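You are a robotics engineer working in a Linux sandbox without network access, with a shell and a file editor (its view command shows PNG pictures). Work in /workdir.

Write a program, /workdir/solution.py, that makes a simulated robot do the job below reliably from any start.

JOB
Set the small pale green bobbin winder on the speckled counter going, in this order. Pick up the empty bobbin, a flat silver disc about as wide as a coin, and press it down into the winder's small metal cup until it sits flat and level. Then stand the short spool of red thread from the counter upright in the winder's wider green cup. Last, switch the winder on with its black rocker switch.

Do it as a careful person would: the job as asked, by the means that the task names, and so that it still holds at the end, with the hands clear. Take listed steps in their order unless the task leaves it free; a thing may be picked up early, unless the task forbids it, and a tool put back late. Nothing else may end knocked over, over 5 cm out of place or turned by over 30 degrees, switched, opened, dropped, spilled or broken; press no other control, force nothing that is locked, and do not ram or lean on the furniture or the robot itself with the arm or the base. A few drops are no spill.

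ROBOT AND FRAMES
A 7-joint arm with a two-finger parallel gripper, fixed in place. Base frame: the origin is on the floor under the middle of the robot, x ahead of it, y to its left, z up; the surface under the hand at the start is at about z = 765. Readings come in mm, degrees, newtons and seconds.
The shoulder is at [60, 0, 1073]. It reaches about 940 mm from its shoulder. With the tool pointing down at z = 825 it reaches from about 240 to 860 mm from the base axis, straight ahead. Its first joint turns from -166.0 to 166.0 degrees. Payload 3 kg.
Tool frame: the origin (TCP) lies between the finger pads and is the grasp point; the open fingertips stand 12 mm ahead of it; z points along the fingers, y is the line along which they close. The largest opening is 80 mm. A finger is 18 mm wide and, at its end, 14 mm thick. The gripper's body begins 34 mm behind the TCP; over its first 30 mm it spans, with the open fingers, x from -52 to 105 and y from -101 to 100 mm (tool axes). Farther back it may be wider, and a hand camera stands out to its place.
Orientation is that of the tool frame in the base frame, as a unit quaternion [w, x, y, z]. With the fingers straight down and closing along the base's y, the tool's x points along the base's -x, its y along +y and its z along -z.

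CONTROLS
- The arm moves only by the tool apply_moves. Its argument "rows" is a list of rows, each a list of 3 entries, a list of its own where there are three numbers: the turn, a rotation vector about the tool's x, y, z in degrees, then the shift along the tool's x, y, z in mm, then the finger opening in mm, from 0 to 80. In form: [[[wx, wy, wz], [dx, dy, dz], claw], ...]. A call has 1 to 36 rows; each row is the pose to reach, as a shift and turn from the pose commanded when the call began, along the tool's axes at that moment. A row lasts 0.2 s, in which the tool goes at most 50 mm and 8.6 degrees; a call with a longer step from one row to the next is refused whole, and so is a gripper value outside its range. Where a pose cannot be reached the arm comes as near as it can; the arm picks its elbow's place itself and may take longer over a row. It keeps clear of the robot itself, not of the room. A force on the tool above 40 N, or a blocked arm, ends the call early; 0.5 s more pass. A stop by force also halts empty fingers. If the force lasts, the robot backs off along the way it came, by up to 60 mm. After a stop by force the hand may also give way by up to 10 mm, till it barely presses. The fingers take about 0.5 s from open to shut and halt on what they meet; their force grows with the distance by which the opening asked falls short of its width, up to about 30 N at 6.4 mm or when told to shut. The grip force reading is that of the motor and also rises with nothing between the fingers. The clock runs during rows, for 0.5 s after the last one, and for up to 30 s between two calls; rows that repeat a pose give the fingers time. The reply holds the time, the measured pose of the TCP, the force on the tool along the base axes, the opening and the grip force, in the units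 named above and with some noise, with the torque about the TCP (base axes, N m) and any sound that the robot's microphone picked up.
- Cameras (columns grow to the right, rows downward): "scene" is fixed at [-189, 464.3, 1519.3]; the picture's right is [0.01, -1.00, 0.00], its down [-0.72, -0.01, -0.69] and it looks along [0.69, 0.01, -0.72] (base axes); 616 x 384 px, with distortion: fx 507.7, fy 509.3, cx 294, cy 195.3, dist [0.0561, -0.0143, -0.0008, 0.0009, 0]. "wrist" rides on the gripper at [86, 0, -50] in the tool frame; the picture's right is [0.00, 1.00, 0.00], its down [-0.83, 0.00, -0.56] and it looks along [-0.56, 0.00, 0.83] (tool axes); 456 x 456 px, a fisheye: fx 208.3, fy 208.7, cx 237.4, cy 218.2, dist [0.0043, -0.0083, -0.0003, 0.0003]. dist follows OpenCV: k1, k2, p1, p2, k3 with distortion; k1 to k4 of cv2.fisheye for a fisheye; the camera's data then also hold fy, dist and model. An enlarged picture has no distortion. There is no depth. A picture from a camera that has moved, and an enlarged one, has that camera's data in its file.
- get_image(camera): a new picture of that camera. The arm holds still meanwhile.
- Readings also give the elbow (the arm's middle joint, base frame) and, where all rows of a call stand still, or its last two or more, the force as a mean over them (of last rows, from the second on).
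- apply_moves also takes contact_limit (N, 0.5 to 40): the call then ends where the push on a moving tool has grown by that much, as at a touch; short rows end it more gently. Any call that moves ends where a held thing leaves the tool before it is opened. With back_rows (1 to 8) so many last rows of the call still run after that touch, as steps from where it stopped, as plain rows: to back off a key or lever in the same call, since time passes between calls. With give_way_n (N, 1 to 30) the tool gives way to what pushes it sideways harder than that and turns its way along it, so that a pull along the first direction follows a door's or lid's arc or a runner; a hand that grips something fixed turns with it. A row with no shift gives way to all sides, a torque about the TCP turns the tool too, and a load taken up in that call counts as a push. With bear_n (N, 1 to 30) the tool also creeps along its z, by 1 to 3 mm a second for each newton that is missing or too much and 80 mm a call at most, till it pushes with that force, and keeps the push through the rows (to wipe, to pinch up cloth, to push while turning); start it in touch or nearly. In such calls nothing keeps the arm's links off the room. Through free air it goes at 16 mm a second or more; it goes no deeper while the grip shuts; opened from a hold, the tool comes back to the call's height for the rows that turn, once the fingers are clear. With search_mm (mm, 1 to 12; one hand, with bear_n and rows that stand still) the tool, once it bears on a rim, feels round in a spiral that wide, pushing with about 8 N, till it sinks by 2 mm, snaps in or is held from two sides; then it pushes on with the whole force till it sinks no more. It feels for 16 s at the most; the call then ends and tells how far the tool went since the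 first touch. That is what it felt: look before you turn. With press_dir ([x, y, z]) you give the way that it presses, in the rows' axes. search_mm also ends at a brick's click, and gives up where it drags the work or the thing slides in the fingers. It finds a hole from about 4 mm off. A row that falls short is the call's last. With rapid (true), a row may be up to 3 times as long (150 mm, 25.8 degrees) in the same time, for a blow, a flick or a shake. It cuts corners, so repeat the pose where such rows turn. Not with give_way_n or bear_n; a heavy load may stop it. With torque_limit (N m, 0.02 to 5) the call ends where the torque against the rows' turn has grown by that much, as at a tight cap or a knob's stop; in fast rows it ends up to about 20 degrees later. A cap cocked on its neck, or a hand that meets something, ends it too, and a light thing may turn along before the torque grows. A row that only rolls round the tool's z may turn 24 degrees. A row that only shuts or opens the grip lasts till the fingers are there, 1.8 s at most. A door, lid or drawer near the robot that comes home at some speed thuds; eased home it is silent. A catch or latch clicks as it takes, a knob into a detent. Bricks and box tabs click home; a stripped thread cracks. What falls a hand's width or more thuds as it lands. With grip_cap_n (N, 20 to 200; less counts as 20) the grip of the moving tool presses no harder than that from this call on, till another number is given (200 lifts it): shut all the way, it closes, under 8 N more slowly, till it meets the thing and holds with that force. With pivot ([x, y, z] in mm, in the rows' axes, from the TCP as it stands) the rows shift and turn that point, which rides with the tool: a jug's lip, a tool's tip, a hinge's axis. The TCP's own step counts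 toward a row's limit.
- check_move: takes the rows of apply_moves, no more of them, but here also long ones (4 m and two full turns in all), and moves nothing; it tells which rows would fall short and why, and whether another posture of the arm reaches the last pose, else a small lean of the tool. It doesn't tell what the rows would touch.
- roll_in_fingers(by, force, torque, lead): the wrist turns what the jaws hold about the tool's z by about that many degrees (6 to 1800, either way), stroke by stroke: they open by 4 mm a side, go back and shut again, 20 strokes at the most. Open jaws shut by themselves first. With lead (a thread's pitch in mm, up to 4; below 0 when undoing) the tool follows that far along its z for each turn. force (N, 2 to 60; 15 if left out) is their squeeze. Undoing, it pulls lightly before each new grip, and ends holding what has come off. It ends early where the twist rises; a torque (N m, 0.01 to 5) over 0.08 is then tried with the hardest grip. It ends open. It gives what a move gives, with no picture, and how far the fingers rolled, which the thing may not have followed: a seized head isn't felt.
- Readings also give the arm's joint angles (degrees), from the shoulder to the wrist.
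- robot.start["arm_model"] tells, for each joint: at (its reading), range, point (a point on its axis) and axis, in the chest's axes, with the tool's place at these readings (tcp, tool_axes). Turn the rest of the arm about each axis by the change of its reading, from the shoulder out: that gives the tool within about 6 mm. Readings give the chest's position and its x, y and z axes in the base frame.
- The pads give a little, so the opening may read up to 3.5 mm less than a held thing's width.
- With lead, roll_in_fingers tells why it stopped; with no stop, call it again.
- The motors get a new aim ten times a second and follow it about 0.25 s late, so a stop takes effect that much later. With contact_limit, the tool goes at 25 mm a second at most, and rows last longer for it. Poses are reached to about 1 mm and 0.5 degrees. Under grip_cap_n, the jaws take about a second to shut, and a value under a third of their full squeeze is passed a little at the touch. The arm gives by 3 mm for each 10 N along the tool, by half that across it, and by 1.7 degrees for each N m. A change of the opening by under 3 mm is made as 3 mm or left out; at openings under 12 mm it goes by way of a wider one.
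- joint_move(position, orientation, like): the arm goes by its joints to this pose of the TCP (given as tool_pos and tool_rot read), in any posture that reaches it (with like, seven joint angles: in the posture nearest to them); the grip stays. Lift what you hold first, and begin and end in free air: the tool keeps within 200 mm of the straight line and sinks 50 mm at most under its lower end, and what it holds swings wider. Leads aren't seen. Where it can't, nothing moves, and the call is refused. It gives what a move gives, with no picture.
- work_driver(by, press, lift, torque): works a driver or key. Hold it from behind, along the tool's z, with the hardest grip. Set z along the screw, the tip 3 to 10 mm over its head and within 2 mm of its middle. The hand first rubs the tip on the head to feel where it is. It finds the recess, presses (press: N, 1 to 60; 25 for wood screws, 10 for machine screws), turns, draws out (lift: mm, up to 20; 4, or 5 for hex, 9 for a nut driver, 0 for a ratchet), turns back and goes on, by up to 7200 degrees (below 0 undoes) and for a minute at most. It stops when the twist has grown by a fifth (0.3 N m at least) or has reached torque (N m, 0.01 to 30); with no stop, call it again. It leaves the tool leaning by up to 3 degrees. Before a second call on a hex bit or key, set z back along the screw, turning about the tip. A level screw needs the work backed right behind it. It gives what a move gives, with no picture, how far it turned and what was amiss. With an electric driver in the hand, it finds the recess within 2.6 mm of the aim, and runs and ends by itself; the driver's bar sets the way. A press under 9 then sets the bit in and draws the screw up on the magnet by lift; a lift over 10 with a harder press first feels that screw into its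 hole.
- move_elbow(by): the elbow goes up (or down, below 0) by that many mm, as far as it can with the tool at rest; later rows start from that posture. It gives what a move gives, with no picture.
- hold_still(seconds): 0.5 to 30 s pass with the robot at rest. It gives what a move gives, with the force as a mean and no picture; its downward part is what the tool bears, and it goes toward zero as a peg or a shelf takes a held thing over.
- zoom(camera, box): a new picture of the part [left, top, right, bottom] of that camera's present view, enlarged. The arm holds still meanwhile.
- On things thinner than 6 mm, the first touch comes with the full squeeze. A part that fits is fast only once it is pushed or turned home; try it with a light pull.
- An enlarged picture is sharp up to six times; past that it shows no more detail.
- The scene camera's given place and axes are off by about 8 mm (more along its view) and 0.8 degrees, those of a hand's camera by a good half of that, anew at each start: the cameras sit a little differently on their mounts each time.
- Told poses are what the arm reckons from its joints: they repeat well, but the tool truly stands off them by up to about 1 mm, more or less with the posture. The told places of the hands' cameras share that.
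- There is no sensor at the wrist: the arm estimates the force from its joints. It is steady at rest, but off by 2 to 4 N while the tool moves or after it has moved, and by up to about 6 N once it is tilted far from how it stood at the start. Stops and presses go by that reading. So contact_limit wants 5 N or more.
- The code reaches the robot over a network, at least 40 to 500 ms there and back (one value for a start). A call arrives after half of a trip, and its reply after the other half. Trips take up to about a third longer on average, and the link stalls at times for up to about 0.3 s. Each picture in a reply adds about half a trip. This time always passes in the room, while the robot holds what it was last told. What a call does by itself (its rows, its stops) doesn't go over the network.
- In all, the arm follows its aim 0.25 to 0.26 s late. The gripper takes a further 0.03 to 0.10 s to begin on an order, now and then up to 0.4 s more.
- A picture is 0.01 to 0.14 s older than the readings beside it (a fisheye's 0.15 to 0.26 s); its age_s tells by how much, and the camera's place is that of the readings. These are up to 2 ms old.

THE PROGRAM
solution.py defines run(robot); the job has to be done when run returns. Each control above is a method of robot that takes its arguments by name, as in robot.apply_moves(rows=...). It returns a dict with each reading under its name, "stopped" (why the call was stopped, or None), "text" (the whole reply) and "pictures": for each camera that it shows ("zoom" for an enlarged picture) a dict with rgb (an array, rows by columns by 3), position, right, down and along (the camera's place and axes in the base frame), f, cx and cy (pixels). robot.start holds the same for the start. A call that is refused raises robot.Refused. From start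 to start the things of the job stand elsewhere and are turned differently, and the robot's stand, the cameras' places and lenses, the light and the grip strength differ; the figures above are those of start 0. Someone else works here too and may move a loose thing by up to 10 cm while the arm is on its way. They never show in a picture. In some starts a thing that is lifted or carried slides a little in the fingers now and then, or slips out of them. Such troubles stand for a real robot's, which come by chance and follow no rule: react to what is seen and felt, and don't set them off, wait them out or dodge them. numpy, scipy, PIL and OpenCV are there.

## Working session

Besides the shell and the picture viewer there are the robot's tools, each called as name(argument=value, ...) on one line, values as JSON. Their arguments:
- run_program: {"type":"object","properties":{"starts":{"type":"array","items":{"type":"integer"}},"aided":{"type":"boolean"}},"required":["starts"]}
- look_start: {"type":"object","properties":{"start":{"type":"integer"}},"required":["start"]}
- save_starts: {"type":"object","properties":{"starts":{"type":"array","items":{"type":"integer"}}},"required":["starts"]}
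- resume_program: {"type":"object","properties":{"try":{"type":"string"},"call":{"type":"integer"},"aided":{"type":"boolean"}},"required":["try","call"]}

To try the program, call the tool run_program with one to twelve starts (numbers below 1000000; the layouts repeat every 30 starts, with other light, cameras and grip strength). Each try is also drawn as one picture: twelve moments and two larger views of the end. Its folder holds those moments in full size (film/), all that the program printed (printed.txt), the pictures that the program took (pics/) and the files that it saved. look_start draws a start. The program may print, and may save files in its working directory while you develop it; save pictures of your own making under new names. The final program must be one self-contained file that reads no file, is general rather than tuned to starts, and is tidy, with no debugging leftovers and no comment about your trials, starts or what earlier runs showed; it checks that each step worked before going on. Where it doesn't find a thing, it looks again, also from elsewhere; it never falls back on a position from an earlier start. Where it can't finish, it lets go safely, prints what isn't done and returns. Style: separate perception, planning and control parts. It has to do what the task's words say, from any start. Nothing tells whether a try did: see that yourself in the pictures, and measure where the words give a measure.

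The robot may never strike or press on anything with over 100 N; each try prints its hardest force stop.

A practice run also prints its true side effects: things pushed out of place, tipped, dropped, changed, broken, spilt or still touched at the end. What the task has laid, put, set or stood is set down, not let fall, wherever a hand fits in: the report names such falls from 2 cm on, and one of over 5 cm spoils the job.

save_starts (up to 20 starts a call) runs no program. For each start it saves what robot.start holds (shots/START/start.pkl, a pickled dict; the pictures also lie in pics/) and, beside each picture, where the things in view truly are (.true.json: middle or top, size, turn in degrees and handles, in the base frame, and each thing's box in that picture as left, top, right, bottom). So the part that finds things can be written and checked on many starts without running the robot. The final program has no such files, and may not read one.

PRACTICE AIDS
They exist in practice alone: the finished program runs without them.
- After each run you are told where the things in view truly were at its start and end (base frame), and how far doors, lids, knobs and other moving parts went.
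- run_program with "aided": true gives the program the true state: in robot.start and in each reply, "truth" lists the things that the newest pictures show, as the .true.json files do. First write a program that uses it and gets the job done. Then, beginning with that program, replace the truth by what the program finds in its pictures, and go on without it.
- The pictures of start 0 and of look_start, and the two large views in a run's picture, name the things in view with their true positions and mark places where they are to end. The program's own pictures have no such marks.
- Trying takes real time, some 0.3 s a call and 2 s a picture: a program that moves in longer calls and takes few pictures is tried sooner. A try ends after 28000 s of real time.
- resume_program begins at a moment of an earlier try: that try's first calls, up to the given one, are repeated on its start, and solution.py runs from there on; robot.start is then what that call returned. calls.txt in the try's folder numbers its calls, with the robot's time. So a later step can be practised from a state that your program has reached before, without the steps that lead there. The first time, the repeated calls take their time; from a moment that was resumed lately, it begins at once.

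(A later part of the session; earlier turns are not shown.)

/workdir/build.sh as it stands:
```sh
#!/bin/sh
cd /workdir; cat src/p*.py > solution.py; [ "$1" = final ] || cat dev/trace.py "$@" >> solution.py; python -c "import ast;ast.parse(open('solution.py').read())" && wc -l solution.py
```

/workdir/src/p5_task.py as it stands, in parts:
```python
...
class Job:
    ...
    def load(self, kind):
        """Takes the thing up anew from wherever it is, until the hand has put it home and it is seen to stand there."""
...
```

```bash
cd /workdir && cp solution.py old/final_v2.py && ./build.sh && cat dev/mc.py && cat src/p3_planning.py && cat dev/tr.sh
```

```text
1848 solution.py
import sys; sys.path.insert(0,'dev')
from plantest import *
import copy
def transfer(F,w,a,P,kind):
    out=[]
    for it in range(4):
        th=w.things[kind]; a.width=2*kind.radius+22; t=time.time(); g=P.grasp(th)
        if g is None or g.cost>=30:
            p=F.to_base((35,-190,210)); hub=S.Pose(p,P.facing_winder(p,-60),10); j=P.elbow_swing(hub,lambda Q:Q.grasp(th),g.cost-12 if g else np.inf)
            out.append('c%s'%(g and round(g.cost)))
            if j is not None:
                go(a,P,P.route(hub)); a.joints=j; g=P.grasp(th); out.append('SWING%d c%s'%(j[2],g and round(g.cost)))
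        if not g: return out+['NOGRASP %.0fs'%(time.time()-t)]
        go(a,P,g.route+[g.pose]); load=th.seen_from(g.pose); a.width=2*kind.radius; go(a,P,[g.pose.shifted(g.way_out*20/g.way_out[2])])
        out.append('G%d/%d%s %.0fs'%(g.pose.yaw-F.yaw,g.pose.pitch,' slant'*int(g.way_out[2]<1),time.time()-t)); t=time.time()
        i=P.insertion(load)
        if i:
            go(a,P,i.route+[i.pose]); w.things[kind]=load.carried_by(i.pose); go(a,P,[P.retreat(55)])
            return out+['I%d'%(i.pose.yaw-F.yaw)]
        d=P.set_down(load)
        if not d: return out+['NODOWN']
        go(a,P,d.route+[d.pose]); th=load.carried_by(d.pose); go(a,P,[P.retreat(55)])
        if th.tilt<30: th=S.Thing(kind,S.at_height(th.centre,765+kind.height/2),UP)
        w.things[kind]=th; out.append('D%d tilt%d'%(d.pose.pitch,th.tilt))
    return out+['LOOP']
def case(k,kind,xy):
    F,w,a,P=setup(k); a.pose=P.high_at(0); a.joints=P.model.follow(np.array([0,-20,0,125,0,75,60.]),[a.pose]*30)[0]
    survey(F,a,P); a.mingap=a.minfore=99
    if kind is S.SPOOL: w.things[S.BOBBIN]=S.Thing(S.BOBBIN,F.to_base((38,5,52)),UP)
    w.things[kind]=S.Thing(kind,F.to_base((*xy,kind.height/2)),UP)
    o=transfer(F,w,a,P,kind)
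    print(k,kind.name,np.round(xy),*o,'GAP %.0f %.0f'%(a.mingap,a.minfore),flush=True)
if __name__=='__main__':
    part=int(sys.argv[1]); rng=np.random.default_rng(part)
    for k in range(int(sys.argv[2]),30,2):
        for kind in(S.BOBBIN,S.SPOOL):
            F,w,a,P=setup(k); p0=F.to_local(w.things[kind].centre)[:2]; n=0
            for ang in rng.uniform(0,360)+np.arange(0,360,45):
                xy=p0+S.level(ang)[:2]*rng.uniform(50,95); c=F.to_base((*xy,5))
                if xy[1]<-412 or min(s.distance(c) for s in w.solids('counter',kind))<kind.radius+5: continue
                case(k,kind,xy)


# ======================================================================================================
# Planning
# ======================================================================================================

class Solid:
    """An upright box in a frame, widened all round by a radius."""

    def __init__(self, frame, xs, ys, zs, radius=0.0):
        self.frame, self.radius = frame, radius
        self.low, self.high = np.array([xs, ys, zs], float).T

    def beside_and_height(self, points):
        local = self.frame.to_local(points)
        x, y = (np.maximum(self.low[k] - local[..., k], local[..., k] - self.high[k]) for k in (0, 1))
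        beside = np.hypot(np.maximum(x, 0), np.maximum(y, 0)) + np.minimum(np.maximum(x, y), 0)
        return beside - self.radius, local[..., 2]

    def distance(self, points):
        beside, z = self.beside_and_height(points)
        over = np.maximum(self.low[2] - z, z - self.high[2])
        return np.hypot(np.maximum(beside, 0), np.maximum(over, 0)) + np.minimum(np.maximum(beside, over), 0)

    def lift_to_clear(self, points, reach):
        """How far each point has to rise to be out of that reach of the solid."""
        beside, z = self.beside_and_height(points)
        over = np.sqrt(np.maximum(reach ** 2 - np.maximum(beside, 0) ** 2, 0))
        return np.where((beside < reach) & (z > self.low[2] - over), np.maximum(self.high[2] + over - z, 0), 0)


class World:
    """What has been seen so far: the winder's frame, the appliances beside it and the loose things."""
    TALLEST = 320.0
    MAST = Solid(Frame((-165.0, 185.0)), (0, 0), (0, 0), (0, 900), 25)

    def __init__(self, winder):
        self.winder, self.things, self.appliances = winder, {}, None

    def note(self, kind, thing):
        """Keeps where a thing is; with None, forgets it."""
        self.things.pop(kind, None)
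        if thing is not None:
            self.things[kind] = thing

    def place_appliances(self, handwheel, button):
        """The sewing machine is known by its handwheel, the laminator by its button; both stand along the counter."""
        self.appliances = []
        if handwheel is not None:
            at = Frame(handwheel, self.winder.yaw)
            self.appliances += [
                Solid(at, (-412, -7), (-116, 140), (0, 74)), Solid(at, (-412, -14), (-66, 65), (0, 285)),
                Solid(at, (-14, 13), (-39, 39), (182, 258)), Solid(at, (-104, -50), (-89, -65), (123, 177)),
                Solid(at, (-122, -122), (10, 10), (0, 328), 25)]
        if button is not None:
            at = Frame(button, self.winder.yaw)
            self.appliances += [Solid(at, (-22, 298), (-69, 51), (0, 97)), Solid(at, (13, 263), (-269, 251), (0, 34))]

    def solids(self, *without):
        """Everything to keep off. Until the appliances are placed, so is all space in which they might stand.

        The mast of the robot's stand counts only from then on, since the arm may begin right beside it.
        """
        at, wide = self.winder, (-2000, 2000)
        groups = {
            "counter": [Solid(at, wide, wide, (-500, self.TALLEST if self.appliances is None else 0))],
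            "wall": [Solid(at, wide, (185, 900), (0, 900)), Solid(at, (270, 2000), (80, 900), (360, 900))],
            "appliances": [] if self.appliances is None else [*self.appliances, self.MAST],
            "winder": [Solid(at, (-57, 57), (-37, 37), (0, WINDER_TOP), 8), Solid(at, (-7, 7), (-37, -13), (0, 54)),
                       Solid(at, (0, 0), (30, 30), (0, 58), 3),
                       *(Solid(at, (cup.x,) * 2, (cup.y,) * 2, (0, cup.rim), cup.outer)
                         for cup in (METAL_CUP, GREEN_CUP))],
            "cord": [Solid(at, (0, 0), (45, 90), (0, 24), 5),
                     Solid(Frame(at.to_base((2, 90, 0)), at.yaw + 68), (0, 110), (0, 0), (0, 18), 5)]}
        for kind, thing in self.things.items():
            along, top = kind.height / 2 * np.hypot(*thing.axis[:2]), thing.surface()[:, 2].max() - COUNTER_Z
            frame = Frame(thing.centre, heading(thing.axis))
            groups[kind] = [Solid(frame, (-along, along), (0, 0), (0, top), kind.radius)]
        return [solid for name, group in groups.items() if name not in without for solid in group]

    def at_cup(self, cup, points, reach=22.0):
        return np.linalg.norm(self.winder.to_local(points)[..., :2] - (cup.x, cup.y), axis=-1) < reach

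    def support(self, points):
        """The height at which a small thing comes to rest under each point."""
        on_winder = np.all(abs(self.winder.to_local(points)[..., :2]) < WINDER_HALF, axis=-1)
        return COUNTER_Z + np.select([self.at_cup(METAL_CUP, points, 3.5), self.at_cup(METAL_CUP, points), on_winder],
                                     [METAL_CUP.floor, (METAL_CUP.floor + METAL_CUP.rim) / 2, WINDER_TOP], 0.0)

    def in_work_area(self, points, from_front=0.0):
        x, y = np.moveaxis(self.winder.to_local(points)[..., :2], -1, 0)
        free = (abs(x) < 400) & (from_front - 440 < y) & (y < 130)
        for solid in self.appliances or []:
            if solid.low[2] == 0:
                free &= solid.beside_and_height(points)[0] > 0
        return free

    def sight_gap(self, point, eye):
        """How wide the line of sight to a point passes of all that could hide a bobbin; below zero, it is blocked."""
        line = np.linspace(point, eye, 80)
        return min(solid.distance(line).min() for solid in self.solids(BOBBIN, "counter", "wall", "cord"))

    def seats(self, thing):
        """Whether there is a thing and it stands in its cup."""
        if thing is None:
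            return False
        kind, cup = thing.kind, thing.kind.cup
        off = self.winder.to_local(thing.foot) - cup.at(cup.floor)
        return thing.tilt < 8 and np.hypot(*off[:2]) < cup.inner - kind.radius + 1.3 and abs(off[2]) < 3.5


def box_balls(xs, ys, zs, spacing=15.0):
    """Points (balls of no radius) all over the surface of a box."""
    ticks = [np.linspace(a, b, int(np.ceil(abs(b - a) / spacing)) + 1) for a, b in (xs, ys, zs)]
    grid = np.array(list(itertools.product(*ticks)))
    outer = np.any([np.isin(grid[:, k], (t[0], t[-1])) for k, t in enumerate(ticks)], axis=0)
    return np.column_stack([grid[outer], np.zeros(outer.sum())])


HAND_BALLS = np.vstack([
    box_balls((-22, 22), (-101, 101), (-34, -60)), box_balls((-32, 32), (-102, 102), (-62, -104), 22),
    box_balls((-53, -32), (-22, 22), (-48, -96)), box_balls((74, 107), (-15, 15), (-42, -80)),
    [[x, 0, z, 9] for x, z in ((35, -100), (50, -92), (65, -82))],
    [[0, y, -128, 28] for y in (-45, -70)], [[0, y, -115, 12] for y in (55, 75, 92)],
    [[0, 0, z, 48] for z in (-130, -160, -190, -220, -245)]])


def finger_balls(opening):
    """The fingers, and the space between them through which they close."""
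    half = opening / 2
    fingers = [box_balls(xs, (side * half, side * (half + thick)), zs, 9)
               for side in (-1, 1) for xs, thick, zs in (((-9, 9), 14, (-6, 12)), ((-11, 11), 26, (-34, -14)))]
    return np.vstack([*fingers, box_balls((-9, 9), (-half, half), (0, 0), 9)])


def tip_drop(pitch):
    """How far the lowest edge of the fingertips hangs under the TCP."""
    return FINGERTIP * np.cos(np.radians(pitch)) + 9.0 * abs(np.sin(np.radians(pitch)))


def riding(balls, poses):
    """Where balls that ride on the tool are at each pose."""
    return np.array([pose.p + balls[:, :3] @ pose.axes.T for pose in poses])


def gap(balls, poses, solids):
    """For each pose, the least distance from the balls on the tool to the solids."""
    points = riding(balls, poses)
    return np.min([(solid.distance(points) - balls[:, 3]).min(axis=1) for solid in solids], axis=0)


class ArmModel:
    """Predicts the arm's posture along a route, assuming that the joints move as little as they can."""
    FOREARM = np.array([  # across the wrist, along the forearm, radius
        (0, 0, 56), (45, 0, 54), (80, 0, 54), (90, -50, 42), (85, -95, 42), (70, -140, 44), (35, -185, 54),
        (0, -225, 58), (0, -290, 58)], float)
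    LEAST_ELBOW_BEND = 48.0

    def __init__(self, start):
        model, chest = start["arm_model"], np.array(start["chest position"])
        self.at, self.limits = np.array(model["at"]), np.array(model["range"])
        self.points, self.joint_axes = np.array(model["point"]) + chest, unit(np.array(model["axis"]))
        self.tcp, self.tool_axes = np.array(model["tcp"]) + chest, np.array(model["tool_axes"]).T
        self.shoulder = self.points[1]
        self.limits[3, 0] = self.LEAST_ELBOW_BEND

    def forward(self, joints):
        rotation, shift, points, axes = np.eye(3), np.zeros(3), [], []
        for point, axis, angle in zip(self.points, self.joint_axes, joints - self.at):
            points.append(rotation @ point + shift)
            axes.append(rotation @ axis)
            step = turn(axis * angle)
            shift, rotation = shift + rotation @ (point - step @ point), rotation @ step
        return rotation @ self.tcp + shift, rotation @ self.tool_axes, np.array(points), np.array(axes)

    @staticmethod
    def jacobian(tcp, points, axes):
        return np.vstack([np.cross(axes, tcp - points).T / 1000, axes.T])

    def swung(self, joints, pose, third):
        """The posture for the same pose with the elbow swung round until the third joint has that angle."""
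        for _ in range(60):
            tcp, _, points, axes = self.forward(joints)
            idle = np.linalg.svd(self.jacobian(tcp, points, axes))[2][-1]
            step = np.clip((third - joints[2]) / (idle[2] + 1e-9), -4.0, 4.0)
            joints = self.follow(joints + idle * step, [pose])[0]
        return joints

    def follow(self, joints, poses):
        """Returns the last joints, the forearm's balls all along, and the least room to a joint's limit."""
        balls, room = [], np.inf
        for pose in poses:
            target = pose.axes
            for _ in range(2):
                tcp, tool, points, axes = self.forward(joints)
                jacobian = self.jacobian(tcp, points, axes)
                error = np.r_[(pose.p - tcp) / 1000, cv2.Rodrigues(target @ tool.T)[0].ravel()]
                step = jacobian.T @ np.linalg.solve(jacobian @ jacobian.T + 1e-4 * np.eye(6), error)
                joints = joints + np.degrees(step)
            centres = points[5] + self.FOREARM[:, :2] @ axes[[5, 4]]
            balls.append(np.column_stack([centres, self.FOREARM[:, 2]]))
            slack = np.minimum(joints - self.limits[:, 0], self.limits[:, 1] - joints).min()
            room = min(room, slack if np.linalg.norm(error[:3]) < 0.01 else -90.0)
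        return joints, np.array(balls), room
#!/bin/sh
# compact trace
for r in "$@"; do echo "== $r"; grep -v 'find_landmark\|calibrate\|scan:.*inspect -> None' /workdir/runs/$r/trace.txt | sed 's/stopped in //; s/ tilt 0 hd [-0-9]*//; s/ tilt 0 *$//; s/the force on the tool //; s/\.0,/,/g; s/\.0\]/]/g; s/ \+/ /g' | cut -c1-170; done
```

run_program(starts=[161,169], aided=true)

```text
start 161: the program ran to its end; ended at 97 s after 76 calls; force stops 0; side effects: none; picture: runs/042_start161/film.png
truly, at the start (base frame, mm): empty bobbin middle [211.0, 501.0, 771.0], turned -13.0 degrees; bobbin winder bobbin seat top [448.0, 563.0, 811.0], turned -45.0 degrees; thread spool middle [279.0, 472.0, 786.0], turned 11.0 degrees; bobbin winder spool holder top [400.0, 619.0, 808.0], turned -45.0 degrees; bobbin winder power switch middle [400.0, 569.0, 813.0], turned to -7.0 degrees (shut -7.0, open 7.0); card in a laminating pouch middle [495.0, 170.0, 795.0], turned -45.0 degrees; laminator reverse button middle [527.0, 392.0, 858.0], slid to -0.0 (shut 0.0, open 3.0); thread spool middle [290.0, 361.0, 786.0], turned 45.0 degrees; laminator middle [615.0, 290.0, 810.0], turned -45.0 degrees
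truly, at the end (base frame, mm): empty bobbin middle [447.0, 563.0, 817.0], turned 34.0 degrees; bobbin winder bobbin seat top [448.0, 563.0, 811.0], turned -82.0 degrees; thread spool middle [400.0, 619.0, 829.0], turned 89.0 degrees; bobbin winder spool holder top [400.0, 619.0, 808.0], turned -45.0 degrees; bobbin winder power switch middle [399.0, 569.0, 813.0], turned to 7.0 degrees (shut -7.0, open 7.0); thread spool middle [290.0, 361.0, 786.0], turned 45.0 degrees; sewing machine handwheel middle [236.0, 627.0, 985.0], turned to 0.0 degrees (shut 0.0, open 360.0); sewing machine power switch middle [230.0, 633.0, 805.0], turned to -7.0 degrees (shut -7.0, open 7.0); bobbin winder spindle cup middle [448.0, 563.0, 811.0], turned to 3203.3 degrees (shut 0.0, open 360.0); bobbin winder middle [417.0, 587.0, 794.0], turned -45.0 degrees; sewing machine stitch dial middle [131.0, 633.0, 915.0], turned to 0.0 degrees (shut 0.0, open 70.0); laminator reverse button middle [527.0, 392.0, 858.0], slid to -0.0 (shut 0.0, open 3.0); thread spool middle [156.0, 721.0, 1071.0], turned 45.0 degrees; card in a laminating pouch middle [495.0, 170.0, 795.0], turned -45.0 degrees; sewing machine middle [94.0, 787.0, 915.0], turned -45.0 degrees; laminator middle [615.0, 290.0, 810.0], turned -45.0 degrees
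truly, parts that move: bobbin winder power switch turns from -7 (shut) to 7 (open) degrees: -7 at the start, -7 to 7 on the way, 7 at the end; laminator reverse button slides from 0 (shut) to 3 (open) mm: -0 at the start, -0 to -0 on the way, -0 at the end; sewing machine handwheel turns from 0 (shut) to 360 (open) degrees: 0 at the start, 0 to 0 on the way, 0 at the end; sewing machine stitch dial turns from 0 (shut) to 70 (open) degrees: 0 at the start, 0 to 0 on the way, 0 at the end; sewing machine power switch turns from -7 (shut) to 7 (open) degrees: -7 at the start, -7 to -7 on the way, -7 at the end; bobbin winder spindle cup turns from 0 (shut) to 360 (open) degrees: 0 at the start, -2 to 3203.3 on the way, 3203.3 at the end
Done: the bobbin and the spool are in their cups and the winder runs.

start 169: the program ran to its end; ended at 139 s after 80 calls; force stops 1, the hardest at 40 N; side effects: none; picture: runs/042_start169/film.png
truly, at the start (base frame, mm): empty bobbin middle [279.0, 603.0, 771.0], turned -166.0 degrees; bobbin winder bobbin seat top [483.0, 670.0, 811.0], turned -45.0 degrees; thread spool middle [388.0, 479.0, 786.0], turned -11.0 degrees; bobbin winder spool holder top [435.0, 725.0, 808.0], turned -45.0 degrees; bobbin winder power switch middle [435.0, 675.0, 813.0], turned to -7.0 degrees (shut -7.0, open 7.0); sewing machine handwheel middle [271.0, 733.0, 985.0], turned to 0.0 degrees (shut 0.0, open 360.0); sewing machine stitch dial middle [167.0, 739.0, 915.0], turned to 0.0 degrees (shut 0.0, open 70.0); thread spool middle [191.0, 827.0, 1071.0], turned 45.0 degrees; thread spool middle [325.0, 467.0, 786.0], turned 45.0 degrees; sewing machine power switch middle [265.0, 739.0, 805.0], turned to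 -7.0 degrees (shut -7.0, open 7.0)
truly, at the end (base frame, mm): empty bobbin middle [484.0, 670.0, 817.0], turned -14.0 degrees; bobbin winder bobbin seat top [483.0, 670.0, 811.0], turned -123.0 degrees; thread spool middle [434.0, 725.0, 829.0], turned -161.0 degrees; bobbin winder spool holder top [435.0, 725.0, 808.0], turned -45.0 degrees; bobbin winder power switch middle [435.0, 675.0, 813.0], turned to 7.0 degrees (shut -7.0, open 7.0); thread spool middle [325.0, 467.0, 786.0], turned 45.0 degrees; sewing machine handwheel middle [271.0, 733.0, 985.0], turned to 0.0 degrees (shut 0.0, open 360.0); sewing machine power switch middle [265.0, 739.0, 805.0], turned to -7.0 degrees (shut -7.0, open 7.0); bobbin winder spindle cup middle [483.0, 670.0, 811.0], turned to 3882.1 degrees (shut 0.0, open 360.0); bobbin winder middle [453.0, 693.0, 794.0], turned -45.0 degrees; laminator reverse button middle [562.0, 498.0, 858.0], slid to -0.0 (shut 0.0, open 3.0); thread spool middle [191.0, 827.0, 1071.0], turned 45.0 degrees; card in a laminating pouch middle [530.0, 276.0, 795.0], turned -45.0 degrees; sewing machine middle [129.0, 893.0, 915.0], turned -45.0 degrees; laminator middle [651.0, 396.0, 810.0], turned -45.0 degrees; bobbin winder cord middle [602.0, 796.0, 796.0]
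truly, parts that move: bobbin winder power switch turns from -7 (shut) to 7 (open) degrees: -7 at the start, -7 to 7 on the way, 7 at the end; sewing machine handwheel turns from 0 (shut) to 360 (open) degrees: 0 at the start, 0 to 0 on the way, 0 at the end; sewing machine stitch dial turns from 0 (shut) to 70 (open) degrees: 0 at the start, 0 to 0 on the way, 0 at the end; sewing machine power switch turns from -7 (shut) to 7 (open) degrees: -7 at the start, -7 to -7 on the way, -7 at the end; laminator reverse button slides from 0 (shut) to 3 (open) mm: -0 at the start, -0 to -0 on the way, -0 at the end; bobbin winder spindle cup turns from 0 (shut) to 360 (open) degrees: 0 at the start, 0 to 3882.1 on the way, 3882.1 at the end
Done: the bobbin and the spool are in their cups and the winder runs.
```

resume_program(try="runs/041_start161", call=49, aided=true)

```text
start 161: the program ran to its end; ended at 60 s after 2 calls; force stops 0; side effects: bobbin was not pressed home; picture: runs/043_start161/film.png
truly, at the start (base frame, mm): empty bobbin middle [211.0, 501.0, 771.0], turned -13.0 degrees; bobbin winder bobbin seat top [448.0, 563.0, 811.0], turned -45.0 degrees; thread spool middle [279.0, 472.0, 786.0], turned 11.0 degrees; bobbin winder spool holder top [400.0, 619.0, 808.0], turned -45.0 degrees; bobbin winder power switch middle [400.0, 569.0, 813.0], turned to -7.0 degrees (shut -7.0, open 7.0); card in a laminating pouch middle [495.0, 170.0, 795.0], turned -45.0 degrees; laminator reverse button middle [527.0, 392.0, 858.0], slid to -0.0 (shut 0.0, open 3.0); thread spool middle [290.0, 361.0, 786.0], turned 45.0 degrees; laminator middle [615.0, 290.0, 810.0], turned -45.0 degrees
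truly, at the end (base frame, mm): empty bobbin middle [386.0, 531.0, 775.0], turned -76.0 degrees; bobbin winder bobbin seat top [448.0, 563.0, 811.0], turned -45.0 degrees; thread spool middle [279.0, 472.0, 786.0], turned 11.0 degrees; bobbin winder spool holder top [400.0, 619.0, 808.0], turned -45.0 degrees; bobbin winder power switch middle [400.0, 569.0, 813.0], turned to -7.0 degrees (shut -7.0, open 7.0); sewing machine handwheel middle [236.0, 627.0, 985.0], turned to 0.0 degrees (shut 0.0, open 360.0); thread spool middle [156.0, 721.0, 1071.0], turned 45.0 degrees; bobbin winder spindle cup middle [448.0, 563.0, 811.0], turned to 0.0 degrees (shut 0.0, open 360.0); laminator reverse button middle [527.0, 392.0, 858.0], slid to -0.0 (shut 0.0, open 3.0); thread spool middle [573.0, 751.0, 1221.0], turned -40.0 degrees; thread spool middle [544.0, 780.0, 1221.0], turned -41.0 degrees; bobbin winder middle [417.0, 587.0, 794.0], turned -45.0 degrees; thread spool middle [518.0, 808.0, 1221.0], turned -40.0 degrees; sewing machine stitch dial middle [131.0, 633.0, 915.0], turned to 0.0 degrees (shut 0.0, open 70.0); thread spool middle [490.0, 835.0, 1221.0], turned -44.0 degrees; sewing machine power switch middle [230.0, 633.0, 805.0], turned to -7.0 degrees (shut -7.0, open 7.0)
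truly, parts that move: bobbin winder power switch turns from -7 (shut) to 7 (open) degrees: -7 at the start, -7 to -7 on the way, -7 at the end; laminator reverse button slides from 0 (shut) to 3 (open) mm: -0 at the start, -0 to -0 on the way, -0 at the end; sewing machine handwheel turns from 0 (shut) to 360 (open) degrees: 0 at the start, 0 to 0 on the way, 0 at the end; sewing machine stitch dial turns from 0 (shut) to 70 (open) degrees: 0 at the start, 0 to 0 on the way, 0 at the end; sewing machine power switch turns from -7 (shut) to 7 (open) degrees: -7 at the start, -7 to -7 on the way, -7 at the end; bobbin winder spindle cup turns from 0 (shut) to 360 (open) degrees: 0 at the start, 0 to 0 on the way, 0 at the end
y", line 1808, in g
    try: r=f(*a,**k)
           ~^^^^^^^^
  File "solution.py", line 719, in rough_winder
    winder, score = find_winder(self.look(camera))
                                ~~~~~~~~~^^^^^^^^
  File "solution.py", line 696, in look
    return self.view(self.picture(camera), camera)
           ~~~~~~~~~^^^^^^^^^^^^^^^^^^^^^^^^^^^^^^
  File "solution.py", line 690, in view
    return View(picture, self.mount if camera == "wrist" else np.zeros(6), self.casts[camera])
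                                                                           ~~~~~~~~~~^^^^^^^^
KeyError: 'scene'
```

```bash
cd /workdir && ls runs/043_start161 runs/043_start161/pics; cat runs/043_start161/trace.txt; tail -22 dev/trace.py; cat dev/plantest.py | head -50; python - <<'E'
import json,glob
for f in sorted(glob.glob('runs/043_start161/pics/*.true.json'))[:1]:
    print(f, [x for x in json.load(open(f)) if 'bobbin' == x['name'][-6:]])
E
```

```text
runs/043_start161:
calls.txt
film
film.png
log00.pkl
mount.npy
pics
printed.txt
solution.py
trace.txt

runs/043_start161/pics:
060_scene.json
060_scene.png
 59.3 Traceback (most recent call last):
  File "solution.py", line 1845, in run
    try: _run(rec)
         ~~~~^^^^^
  File "solution.py", line 1745, in run
    job.survey()
    ~~~~~~~~~~^^
  File "solution.py", line 1808, in g
    try: r=f(*a,**k)
           ~^^^^^^^^
  File "solution.py", line 1522, in survey
    world.winder = self.spot_winder()
                   ~~~~~~~~~~~~~~~~^^
  File "solution.py", line 1508, in spot_winder
    winder = self.eyes.rough_winder("scene") or self.eyes.rough_winder("wrist")
             ~~~~~~~~~~~~~~~~~~~~~~^^^^^^^^^
  File "solution.py", line 1808, in g
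    try: r=f(*a,**k)
           ~^^^^^^^^
  File "solution.py", line 719, in rough_winder
    winder, score = find_winder(self.look(camera))
                                ~~~~~~~~~^^^^^^^^
  File "solution.py", line 696, in look
    return self.view(self.picture(camera), camera)
           ~~~~~~~~~^^^^^^^^^^^^^^^^^^^^^^^^^^^^^^
  File "solution.py", line 690, in view
    return View(picture, self.mount if camera == "wrist" else np.zeros(6), self.casts[camera])
                                                                           ~~~~~~~~~~^^^^^^^^
KeyError: 'scene'

    _td(self,z,force); _say('#%d'%(len(_LOG)-1),'touch dz %.1f'%(self.position[2]-z-5),'xy err',(self.position-self.pose.p)[:2].round(1),'joints',self.joints.round())
Arm.touch_down=_t
_ji=Job.__init__
def _j(self,robot): _ji(self,robot); _ST['job']=self
Job.__init__=_j
def _save():
    import os
    out=[]
    for i,(n,k,r,t) in enumerate(_LOG):
        r=dict(r)
        if r.get('pictures'):
            r['pictures']={c:dict(p) for c,p in r['pictures'].items()}
            for p in r['pictures'].values(): p['rgb']=cv2.imencode('.png',p['rgb'])[1].tobytes()
        out.append((n,k,r,t))
    for j in range(0,len(out),80): _pk.dump(out[j:j+80],open('log%02d.pkl'%(j//80),'wb'))
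_run=run
def run(robot):
    rec=_Rec(robot)
    try: _run(rec)
    except Exception: _say(_tb.format_exc()); print(_tb.format_exc()[-600:])
    finally:
        _save(); open('trace.txt','w').write('\n'.join(_OUT)+'\n'); np.save('mount.npy',_ST['job'].eyes.mount)
import sys; sys.path.insert(0,'dev')
from data import *
S=src('p0','p1','p3'); UP=S.UP
np.set_printoptions(precision=0,suppress=True,linewidth=200)
class A: pass
def setup(k):
    s=shot(k); F=tframe(S,s['truth']); w=S.World(F); w.place_appliances(F.to_base((-157.5,-101,0)),F.to_base((215,-61,0)))
    w.things[S.TEAL_SPOOL]=S.Thing(S.TEAL_SPOOL,F.to_base((70,-250,21)),UP)
    w.things[S.BOBBIN]=S.Thing(S.BOBBIN,S.at_height(s['truth'][0]['centre'],770.85),UP); w.things[S.SPOOL]=S.Thing(S.SPOOL,np.array(s['truth'][2]['centre']),UP)
    a=A(); a.joints=np.array(s['joint angles']); a.pose=S.Pose(np.array(s['tool_pos']),180.); a.width=80
    P=S.Planner(a,S.ArmModel(s),w); return F,w,a,P
def go(a,P,path):
    st=S.steps_through([a.pose,*path],12,5); a.joints,fore,room=P.model.follow(a.joints,st); a.pose=path[-1]
    sol=P.world.solids(S.BOBBIN,S.SPOOL); a.mingap=min(getattr(a,'mingap',99),S.gap(S.HAND_BALLS,st,sol).min()); a.minfore=min(getattr(a,'minfore',99),*((x.distance(fore[...,:3])-fore[...,3]).min() for x in sol)); return room
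def survey(F,a,P):
    for p,y,pt in(((20,-270,345),-180,10),((20,-250,345),-90,0),((20,-210,345),0,20),((20,-200,170),-70,10),((22,-68,150),0,20),((20,-300,270),0,20)):
        p=F.to_base(p); r=P.route(S.Pose(p,P.facing_winder(p,y),pt))
        if r is None: print('survey no route',y); continue
        go(a,P,r)
def transfer(F,w,a,P,kind,verbose=True):
    out=[]
    for it in range(4):
        th=w.things[kind]; a.width=2*kind.radius+22; t=time.time(); g=P.grasp(th)
        if g is None or g.cost>=30:
            p=F.to_base((35,-190,210)); hub=S.Pose(p,P.facing_winder(p,-60),10); j=P.elbow_swing(hub,lambda Q:Q.grasp(th),g.cost-12 if g else np.inf)
            out.append('c%s'%(g and round(g.cost)))
            if j is not None: go(a,P,P.route(hub)); a.joints=j; g=P.grasp(th); out.append('SWING%d c%d'%(j[2],g.cost))
        if not g: return out+['NOGRASP']
        top=max(p.p[2] for p in g.route)-765; go(a,P,g.route+[g.pose]); load=th.seen_from(g.pose); a.width=2*kind.radius; go(a,P,[g.pose.shifted(UP*20)])
        out.append('G%d/%d top%d j3=%d %.1fs'%(g.pose.yaw-F.yaw,g.pose.pitch,top,a.joints[2],time.time()-t)); t=time.time()
        i=P.insertion(load)
        if i:
            top=max(p.p[2] for p in i.route)-765; go(a,P,i.route+[i.pose]); w.things[kind]=load.carried_by(i.pose); go(a,P,[i.pose.shifted(UP*55)])
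            return out+['I%d top%d j3=%d %.1fs'%(i.pose.yaw-F.yaw,top,a.joints[2],time.time()-t)]
        d=P.set_down(load)
        if not d: return out+['NODOWN']
        go(a,P,d.route+[d.pose]); th=load.carried_by(d.pose); go(a,P,[d.pose.shifted(UP*55)])
        if th.tilt<30: th=S.Thing(kind,S.at_height(th.centre,765+kind.height/2),UP)
        w.things[kind]=th; out.append('D%s %d/%d tilt%d %.1fs'%(F.to_local(d.pose.p)[:2],d.pose.yaw-F.yaw,d.pose.pitch,th.tilt,time.time()-t))
    return out+['LOOP']
if __name__=='__main__':
  for k in map(int,sys.argv[1:]):
    F,w,a,P=setup(k); survey(F,a,P); o=[]
    for kind in(S.BOBBIN,S.SPOOL): o+=[str(F.to_local(w.things[kind].centre)[:2])]+transfer(F,w,a,P,kind)
    a.width=0; sw=P.switch_press(); print(k,*o,'SW',sw and '%d/%d'%(sw.pose.yaw-F.yaw,sw.pose.pitch),'GAP %.0f %.0f'%(a.mingap,a.minfore),flush=True)
```

```bash
cd /workdir && ls dev; cat > dev/resume.py <<'E'

_run2=run
def run(robot):
    class R:
        Refused=robot.Refused
        def __getattr__(s,n): return getattr(robot,n)
    r=R(); st=dict(robot.start); st['pictures']={c:robot.get_image(camera=c)['pictures'][c] for c in('scene','wrist')}
    r.start=st
    _run2(r)
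E
./build.sh dev/resume.py; python - <<'E'
import pickle
L=pickle.load(open('runs/043_start161/log00.pkl','rb'))
print(L[0][2].keys()); print([x for x in L[0][2].get('truth',[]) if x['name']=='empty bobbin'])
print([x for x in L[-1][2].get('truth',[]) if x['name']=='empty bobbin'])
E
```

```text
after.sh
aided.py
base.py
bobtest.py
bobtest2.py
bobtest3.py
bobtest4.py
bobtest5.py
bobtest6.py
bobtest7.py
calib_test.py
calls.py
coll.py
cupdata.py
cuptest.py
cupview.py
data.py
ed2.py
ed3.py
ed4.py
ed5.py
edgetest.py
exp_a.py
exp_edge.py
exp_posture.py
exp_search.py
exp_swivel.py
exp_x.py
geo1.py
geo2.py
geo3.py
handmap.py
handmap2.py
heldtest.py
kin.py
loadtest.py
mc.py
mkscn.py
mont.py
moved.py
neartest.py
pick.py
plantest.py
rec.py
rim.py
rim2.py
ring.py
scn.py
settle.py
settle2.py
show.py
spooltest.py
spottest.py
starts.py
sub.py
sum.py
t14.py
t150.py
t4.py
t5.py
tidy1.py
tiltdata.pkl
tiltdata.py
tilttest.py
tmp.py
tr.sh
trace.py
tumbtest.py
1857 solution.py
dict_keys(['stopped', 'text', 'time_s', 'tool_pos', 'tool_rot', 'force', 'wrist_torque', 'gripper_width', 'finger_force', 'joint angles', 'elbow', "joints allow a turn about the tool's z of", 'chest position', 'chest axes', 'truth', 'pictures', 'arm_model'])
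[{'name': 'empty bobbin', 'centre': [386.0, 531.0, 775.0], 'size': [21.0, 21.0, 12.0], 'yaw': -76.0, 'tilt': 90, 'foot_top_z': [761.0, 788.0]}]
[{'name': 'empty bobbin', 'centre': [386.0, 531.0, 775.0], 'size': [21.0, 21.0, 12.0], 'yaw': -76.0, 'tilt': 90, 'foot_top_z': [761.0, 788.0]}]
```

resume_program(try="runs/041_start161", call=49, aided=true)

```text
start 161: the program ran to its end; ended at 297 s after 257 calls; force stops 0; side effects: bobbin was not pressed home; picture: runs/044_start161/film.png
truly, at the start (base frame, mm): empty bobbin middle [211.0, 501.0, 771.0], turned -13.0 degrees; bobbin winder bobbin seat top [448.0, 563.0, 811.0], turned -45.0 degrees; thread spool middle [279.0, 472.0, 786.0], turned 11.0 degrees; bobbin winder spool holder top [400.0, 619.0, 808.0], turned -45.0 degrees; bobbin winder power switch middle [400.0, 569.0, 813.0], turned to -7.0 degrees (shut -7.0, open 7.0); card in a laminating pouch middle [495.0, 170.0, 795.0], turned -45.0 degrees; laminator reverse button middle [527.0, 392.0, 858.0], slid to -0.0 (shut 0.0, open 3.0); thread spool middle [290.0, 361.0, 786.0], turned 45.0 degrees; laminator middle [615.0, 290.0, 810.0], turned -45.0 degrees
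truly, at the end (base frame, mm): empty bobbin middle [386.0, 531.0, 775.0], turned -76.0 degrees; bobbin winder bobbin seat top [448.0, 563.0, 811.0], turned -45.0 degrees; thread spool middle [279.0, 472.0, 786.0], turned 11.0 degrees; bobbin winder spool holder top [400.0, 619.0, 808.0], turned -45.0 degrees; bobbin winder power switch middle [400.0, 569.0, 813.0], turned to -7.0 degrees (shut -7.0, open 7.0); thread spool middle [290.0, 361.0, 786.0], turned 45.0 degrees; sewing machine handwheel middle [236.0, 627.0, 985.0], turned to 0.0 degrees (shut 0.0, open 360.0); sewing machine stitch dial middle [131.0, 633.0, 915.0], turned to 0.0 degrees (shut 0.0, open 70.0); sewing machine power switch middle [230.0, 633.0, 805.0], turned to -7.0 degrees (shut -7.0, open 7.0); laminator reverse button middle [527.0, 392.0, 858.0], slid to -0.0 (shut 0.0, open 3.0); thread spool middle [156.0, 721.0, 1071.0], turned 45.0 degrees; bobbin winder spindle cup middle [448.0, 563.0, 811.0], turned to 0.0 degrees (shut 0.0, open 360.0); bobbin winder middle [417.0, 587.0, 794.0], turned -45.0 degrees; card in a laminating pouch middle [495.0, 170.0, 795.0], turned -45.0 degrees; sewing machine middle [94.0, 787.0, 915.0], turned -45.0 degrees
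truly, parts that move: bobbin winder power switch turns from -7 (shut) to 7 (open) degrees: -7 at the start, -7 to -7 on the way, -7 at the end; laminator reverse button slides from 0 (shut) to 3 (open) mm: -0 at the start, -0 to -0 on the way, -0 at the end; bobbin winder spindle cup turns from 0 (shut) to 360 (open) degrees: 0 at the start, 0 to 0 on the way, 0 at the end; sewing machine handwheel turns from 0 (shut) to 360 (open) degrees: 0 at the start, 0 to 0 on the way, 0 at the end; sewing machine power switch turns from -7 (shut) to 7 (open) degrees: -7 at the start, -7 to -7 on the way, -7 at the end; sewing machine stitch dial turns from 0 (shut) to 70 (open) degrees: 0 at the start, 0 to 0 on the way, 0 at the end; sewing machine bobbin door turns from 0 (shut) to 92 (open) degrees: 0 at the start, 0 to 0 on the way, 0 at the end; thread drawer slides from 0 (shut) to 379 (open) mm: 0 at the start, 0 to 0 on the way, 0 at the end
Stopped because the bobbin is nowhere in sight where the hand can take it. Not done: seat the bobbin in the metal cup; stand the red spool in the green cup; switch the winder on.
```

```bash
cd /workdir && dev/tr.sh 044_start161 | head -70; cat src/p2c_spool.py
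```

```text
== 044_start161
 59.8 #3 survey.rough_winder -> frame [17.2, 11.9, 0] -0.3 
 83.4 #17 survey.exact_winder -> frame [0.5, -0.6, 0] -0.1 
 86.5 #19 look_into_cup:bobbin.inspect -> None 
 89.9 #30 load:bobbin.scan -> None 
102.2 #51 load:bobbin.scan -> None (3s)
112.7 #71 load:bobbin.scan -> None (3s)
123.0 #92 load:bobbin.scan -> None (3s)
135.1 #113 load:bobbin.scan -> None (3s)
135.1 #113 load:bobbin.take_hints -> ([10.5, 108.2, 5.9], [-125.7, -333.9, 5.9], [19.1, -60.5, 5.9], [-132.3, -285.1, 5.9], [-157.6, -326.2, 5.9]) 
146.7 #115 examine.inspect -> None 
149.9 #117 examine.inspect -> None 
153.1 #119 examine.inspect -> None 
157.9 #121 examine.inspect -> None 
161.0 #123 examine.inspect -> bobbin [16.8, -62.3, 10.3] tilt 90 hd 59 TRUE [16.8, -61.5, 10] tilt 90 
161.0 grasp -> None
161.0 #123 pick_up.elbow_swing -> None 
166.5 #125 examine.inspect -> None 
169.8 #127 examine.inspect -> None 
173.2 #129 examine.inspect -> None 
179.4 #131 examine.inspect -> None 
182.6 #133 examine.inspect -> None 
185.9 #135 examine.inspect -> None 
191.0 #137 look_into_cup:bobbin.inspect -> None 
194.2 #147 load:bobbin.scan -> None 
206.0 #169 load:bobbin.scan -> None (3s)
216.9 #188 load:bobbin.scan -> None (3s)
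227.0 #209 load:bobbin.scan -> None (4s)
238.9 #230 load:bobbin.scan -> None (3s)
238.9 #230 load:bobbin.take_hints -> ([-132.3, -285.1, 5.9], [-125.7, -333.9, 5.9], [10.5, 108.2, 5.9], [17.8, -364.1, 5.9], [189.1, -193.1, 5.9]) 
250.1 #232 examine.inspect -> None 
253.3 #234 examine.inspect -> None 
256.6 #236 examine.inspect -> None 
261.4 #238 examine.inspect -> None 
264.5 #240 examine.inspect -> None 
267.7 #242 examine.inspect -> None 
273.1 #244 examine.inspect -> None 
276.8 #246 examine.inspect -> None 
280.4 #248 examine.inspect -> None 
285.2 #250 examine.inspect -> None 
288.4 #252 examine.inspect -> None 
291.6 #254 examine.inspect -> None 


class Thread:
    """Scores how well a spool in space explains the coloured thread and label that a picture shows near a place."""
    THREAD, FLANGE, LABEL, HOLE = 12.4, 4.4, 6.75, 2.8

    def __init__(self, view, near, colour=RED):
        window = np.zeros(view.rgb.shape[:2], np.float32)
        cv2.circle(window, tuple(int(x) for x in view.project(near)), int(48 * view.scale(near)), 1.0, -1)
        self.view, self.seen = view, view.likeness(colour) * window
        self.total = float(self.seen.sum())

    def middle(self, z):
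        """Where the coloured patch is, if it lies at that height."""
        moments = cv2.moments(self.seen)
        return self.view.on_level(np.array([moments["m10"], moments["m01"]]) / (moments["m00"] + 1e-9), z)

    def overlap(self, centre, axis):
        half, inner = SPOOL.height / 2, SPOOL.height / 2 - self.FLANGE
        ahead = (self.view.eye - centre) @ axis
        end = np.sign(ahead)
        rings = [(-inner, self.THREAD), (inner, self.THREAD), (end * inner, SPOOL.radius - 0.3),
                 (end * half, SPOOL.radius - 0.3), (half, self.LABEL), (half, self.HOLE)]
        pixels = np.int32(16 * self.view.project(circles(centre, axis, rings, 24)).clip(-2000, 2000))
        layers = [(pixels[:2], 1, True), (pixels[2:4], 0, abs(ahead) > inner),
                  (pixels[4], 1, ahead > half), (pixels[5], 0, ahead > half)]
        drawn = np.zeros(self.seen.shape, np.uint8)
        for outline, value, visible in layers:
            if visible:
                cv2.fillConvexPoly(drawn, cv2.convexHull(outline.reshape(-1, 2)), value, shift=4)
        area = cv2.countNonZero(drawn)
        both = cv2.mean(self.seen, drawn)[0] * area
        return both / (area + self.total - both + 1e-6)

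    def standing(self, axis=UP):
        """The best fit of a spool that stands on the counter."""
        z = COUNTER_Z + SPOOL.height / 2
        starts = self.middle(z)[:2] + lattice(around(20, 4), around(20, 4))
        return self.best(lambda x: (at_height(x, z), axis), starts, (2, 2))

    def best(self, place, starts, steps):
        """Fits the parameters that place() turns into a centre and an axis. Returns these and the overlap."""
        def score(x):
            return 10 * self.overlap(*place(x))
        starts = sorted(starts, key=lambda x: -score(np.array(x, float)))[:6]
        x, _ = max((climb(score, start, steps) for start in starts), key=lambda found: found[1])
        x, value = climb(score, x, np.array(steps) / 2)
        return (*place(x), value / 10)


def resting_spool(view, near, former_axis):
    """The red spool near the place, in whatever way it rests, or None.

    Only the label tells its ends apart. Where no end shows, it is taken to point as it formerly did.
    """
    thread, z, headings = Thread(view, near), COUNTER_Z + SPOOL.radius - 0.4, range(0, 360, 30)
    if thread.total < 8:
        return None
    fits = [thread.standing(UP), thread.standing(-UP)]
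    if max(fit[2] for fit in fits) < 0.86:
        starts = [(*thread.middle(z)[:2], h) for h in headings]
        fits.append(thread.best(lambda x: (at_height(x, z), level(x[2])), starts, (2, 2, 8)))
    if max(fit[2] for fit in fits) < 0.86:
        ray, side = unit(thread.middle(z) - view.eye), view.axes[:, 0]

        def anywhere(x):
            return (thread.middle(COUNTER_Z + x[2]) + side * x[0] + np.cross(ray, side) * x[1],
                    turn(level(x[3] + 90) * x[4]) @ UP)
        starts = lattice((0,), (-6, 0, 6), (20, 45, 70), headings, (5, 45, 90, 135, 175))
        centre, axis, overlap = thread.best(anywhere, starts, (2, 2, 6, 12, 12))
        # Thread pales at a grazing view, which looks like a slight lean; but on the counter a spool can't rest so.
        if abs(axis[2]) > 0.92 and abs(centre[2] - COUNTER_Z - SPOOL.height / 2) < 11:
            centre, axis, _ = fits[0 if axis[2] > 0 else 1]
        fits.append((centre, axis, overlap - 0.04))
    centre, axis, overlap = max(fits, key=lambda fit: fit[2])
    if axis @ former_axis < 0 and thread.overlap(centre, -axis) > thread.overlap(centre, axis) - 0.006:
        axis = -axis
    return Thing(SPOOL, centre, axis) if overlap > 0.66 and 5 < centre[2] - COUNTER_Z < 100 else None


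def spool_in_cup(view, top):
    """The spool standing with its top near that place, told by its top flange and label; or None."""
    place, score = find_level(view, ((0, SPOOL.radius - 0.25), (0, Thread.LABEL), (0, Thread.HOLE)), top, 6)
    return Thing(SPOOL, place - UP * SPOOL.height / 2, UP) if score > 1.7 else None


FLANGES = ((5.6, 10.15), (-5.0, 10.15))


def is_silver(view, centre, axis=UP):
    """Whether the face of a bobbin there is free of the colours of a spool's label and of the winder."""
    face = circles(centre, axis, [(5.6, radius) for radius in (2, 4, 6, 8)], 12)
    return (np.mean(abs(view.sample(view.tint, face)[..., 0]) > 0.36) < 0.15
            and view.sample(view.likeness(PALE_GREEN), face).mean() < 0.6)


def peaks(centres, scores, least):
    """Up to five (score, centre) that reach that score and lie a bobbin's width apart."""
    found, scores = [], scores.copy()
    while len(found) < 5 and scores.max(initial=0.0) > least:
        found.append((scores.max(), centres[scores.argmax()]))
        scores[np.linalg.norm(centres - found[-1][1], axis=1) < 22] = 0.0
    return found


def round_spots(view, centres):
    """Those of the centres that look most like a bobbin lying flat, as (score, centre)."""
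    spots = peaks(centres, Edges(view).fit(centres, UP, FLANGES, 28), 0.55)
    return [spot for spot in spots if is_silver(view, spot[1])]


def sharp_spots(view, centres):
    """Those of the centres with a small, colourless cluster of edges sharper than the counter's, as (score, centre)."""
    logs = np.log(view.rgb.mean(axis=2, dtype=np.float32) + 12.0)
    crisp = abs(cv2.GaussianBlur(logs, (0, 0), 1.0) - cv2.GaussianBlur(logs, (0, 0), 1.8))
    sharp = np.clip(crisp / (3.0 * np.median(crisp) + 1e-4) - 1.0, 0, 1) - 3 * (abs(view.tint[..., 0]) > 0.36)
    sharp = cv2.GaussianBlur(np.float32(sharp), (0, 0), 1.5 * view.scale(centres[0]))
    rings = view.sample(sharp, circles(centres, unit(view.eye - centres), [(0, r) for r in (2, 5, 8, 17, 21)], 12))
    return peaks(centres, rings[:, :3].mean(axis=(1, 2)) - 1.5 * abs(rings[:, 3:]).mean(axis=(1, 2)), 0.2)


def sharp_rim(view, centre):
    """The share of a bobbin's upper rim there that is a sharp edge with a smooth face inside it."""
    (top, radius), offsets = FLANGES[0], np.arange(-3.0, 1.01, 0.2)
    logs = cv2.GaussianBlur(np.log(view.rgb.astype(np.float32) + 12.0), (0, 0), 1.0)
    polar = view.sample(logs, circles(centre, UP, [(top, radius + offset) for offset in offsets], 240))
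    polar = polar.reshape(len(offsets), -1, 5, 3).mean(axis=2)
    steps, at = np.linalg.norm(polar[2:] - polar[:-2], axis=2), offsets[1:-1]
    return np.mean(steps[abs(at) < 0.5].max(axis=0) > 1.5 * steps[at < -0.9].max(axis=0))


def tumbled_bobbin(view, ground, reach):
    """The best fit of a bobbin that leans or stands on its edge with a face toward the camera, and its score."""
    def place(x):
        tilt, yaw = np.radians(x[..., 2]), np.radians(x[..., 3])
        axis = np.stack([np.sin(tilt) * np.cos(yaw), np.sin(tilt) * np.sin(yaw), np.cos(tilt)], axis=-1)
        rise = BOBBIN.radius * abs(np.sin(tilt)) + BOBBIN.height / 2 * abs(np.cos(tilt))
        return ground + np.stack([x[..., 0], x[..., 1], rise], axis=-1), axis

    def averted(x):
        centre, axis = place(x)
        return np.maximum(0.25 - (unit(view.eye - centre) * axis).sum(axis=-1), 0.0)

    ticks, edges = around(reach, 1.5), Edges(view)
    tries = np.vstack([lattice(ticks, ticks, (tilt,), range(0, 360, step))
                       for tilt, step in ((22, 45), (45, 24), (68, 15), (90, 6))])
    tries = tries[averted(tries) == 0]
    rough = Edges(view, max(1.4, view.scale(ground))).fit(*place(tries), FLANGES, 28)
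    fits = [climb(lambda x: edges.fit(*place(x[None]), FLANGES, 80)[0] - 5 * averted(x), start, (0.5, 0.5, 4, 4))
            for start in tries[np.argsort(-rough)[:6]]]
    x, score = max(fits, key=lambda fit: fit[1])
    return Thing(BOBBIN, *place(x)), score


def resting_bobbin(view, ground, reach):
    """The bobbin within reach of a place on what bears it, or None. One that doesn't lie flat needs a near view."""
    centre, score = find_level(view, FLANGES, ground + UP * BOBBIN.height / 2, reach)
    flat = score > 0.55 and score + sharp_rim(view, centre) > 1.4 and is_silver(view, centre)
    if not (flat and score > 0.9) and np.linalg.norm(view.eye - ground) < 200:
        bobbin, fit = tumbled_bobbin(view, ground, reach)
        better = not flat or (bobbin.tilt > 45 and fit > score + 0.25)
        if fit > 0.95 and better and is_silver(view, bobbin.centre, bobbin.axis):
            return bobbin
    return Thing(BOBBIN, centre, UP) if flat else None


def bobbin_in_cup(view, floor):
    """The bobbin in the cup with that floor, from a close and slanting view, which tells its tilt; or None."""
    def place(x):
        axis = unit(np.concatenate([np.tan(np.radians(x[..., 2:])), np.ones_like(x[..., :1])], axis=-1))
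        rise = BOBBIN.radius * np.hypot(axis[..., 0], axis[..., 1]) + BOBBIN.height / 2 * axis[..., 2]
        return floor + np.stack([x[..., 0], x[..., 1], rise], axis=-1), axis

    tries, edges = lattice(around(5, 0.7), around(5, 0.7), around(15, 5), around(15, 5)), Edges(view, 2.0)
    rough = Edges(view, 4.0).fit(*place(tries), FLANGES[:1])
    fits = [climb(lambda x: 5 * edges.fit(*place(x[None]), FLANGES[:1], 80)[0], start, (0.3, 0.3, 2, 2))
            for start in tries[np.argsort(-rough)[:5]]]
    x, score = max(fits, key=lambda fit: fit[1])
    return Thing(BOBBIN, *place(x)) if score > 2.0 else None


def held_thing(view, pose, expected):
    """A thing between the fingers, which may have slid and swung from where it is expected; None if it isn't seen."""
    ray, side = unit(expected.centre - view.eye), pose.axes[:, 1]
    frame, across = np.array([np.cross(ray, side), side, ray]), unit(np.cross(side, expected.axis))

    def place(x):
        swing = np.radians(x[..., 3:])
        return expected.centre + x[..., :3] @ frame, np.cross(across, side) * np.cos(swing) + across * np.sin(swing)

    if expected.kind is SPOOL:
        thread = Thread(view, expected.centre)
        centre, axis, score = thread.best(place, [np.zeros(4)], (1, 1, 1, 2))
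        if score < 0.88:
            starts = lattice(around(21, 3), (0,), (-6, 4, 14), around(60, 10))
            centre, axis, score = max((centre, axis, score), thread.best(place, starts, (2, 1, 3, 6)),
                                      key=lambda fit: fit[2])
        return Thing(SPOOL, centre, axis) if score > 0.7 else None

    def doubt(x):
        return 0.025 * abs(x[..., 2]) + 0.003 * abs(x[..., 3])

    tries, edges = lattice(around(9, 0.6), around(1.2, 0.6), around(6, 3), around(56, 4)), Edges(view, 2.0)
    rough = Edges(view, 4.0).fit(*place(tries), FLANGES) - doubt(tries)
    rims = [(z, BOBBIN.radius - 0.04) for z, _ in FLANGES]
    fits = [climb(lambda x: edges.fit(*place(x[None]), rims, 80)[0] - doubt(x), start, (0.3, 0.3, 1.5, 2))
            for start in (np.zeros(4), *tries[np.argsort(-rough)[:4]])]
    x, score = max(fits, key=lambda fit: fit[1])
    # Its size tells its distance only to about 3 mm; within that, it is taken to have slid straight down.
    sunk = x[0] * ray[2] / frame[0, 2] * np.clip(abs(x[0]) - 0.5, 0, 1) * (x[0] * frame[0, 2] < 0)
    x[2] -= np.clip(x[2] - sunk, -3.0, 3.0)
    return Thing(BOBBIN, *place(x)) if score > 0.62 else None


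def find_green_cup(view, near, reach):
    """The middle of the green cup's rim, by its two edges; or None."""
    centre, score = find_level(view, ((0, GREEN_CUP.inner), (0, GREEN_CUP.outer)), near, reach)
    return centre if score > 0.84 else None


def find_metal_cup(view, near, reach):
    """The middle of the metal cup's rim, or None. It may be as bright as the body, so it is told by its hue."""
    warmth = cv2.GaussianBlur(view.tint @ np.float32((1.0, 0.5)), (0, 0), 0.3 * view.scale(near))
    rings = [(0, METAL_CUP.outer - 0.7), (0, METAL_CUP.outer + 0.7)]

    def contrast(places):
        seen = view.sample(warmth, circles(places, UP, rings, 60))
        return 10 * np.tanh((seen[:, 0] - seen[:, 1]) / 0.2).mean(axis=1)

    places = near + lattice(around(reach, 0.5), around(reach, 0.5), (0,))
    rough = places[contrast(places).argmax()]
    place, score = climb(lambda xy: contrast(at_height(xy, near[2])[None])[0], rough[:2], (0.3, 0.3))
    return at_height(place, near[2]) if score > 3.5 else None


def find_cup(view, winder, cup, reach):
    return (find_metal_cup if cup is METAL_CUP else find_green_cup)(view, winder.to_base(cup.at(cup.rim)), reach)


def find_landmark(view, colour, z, areas, near):
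    """Of the patches with that colour and a fitting area at that height, the one nearest to a place; or None."""
    places = [place for place, area in view.blobs(colour, COUNTER_Z + z) if areas[0] < area < areas[1]]
    nearest = min(places, key=lambda place: apart(place, near), default=None)
    return nearest if places and apart(nearest, near) < 380 else None


def lamp_is_lit(view, winder):
    grey = view.rgb.min(axis=2).astype(np.float32)
    patch = view.sample(grey, winder.to_base(LAMP + lattice(around(9, 0.5), (0,), around(7, 0.5))))
    return np.percentile(patch, 96) > 1.3 * np.median(patch)
```

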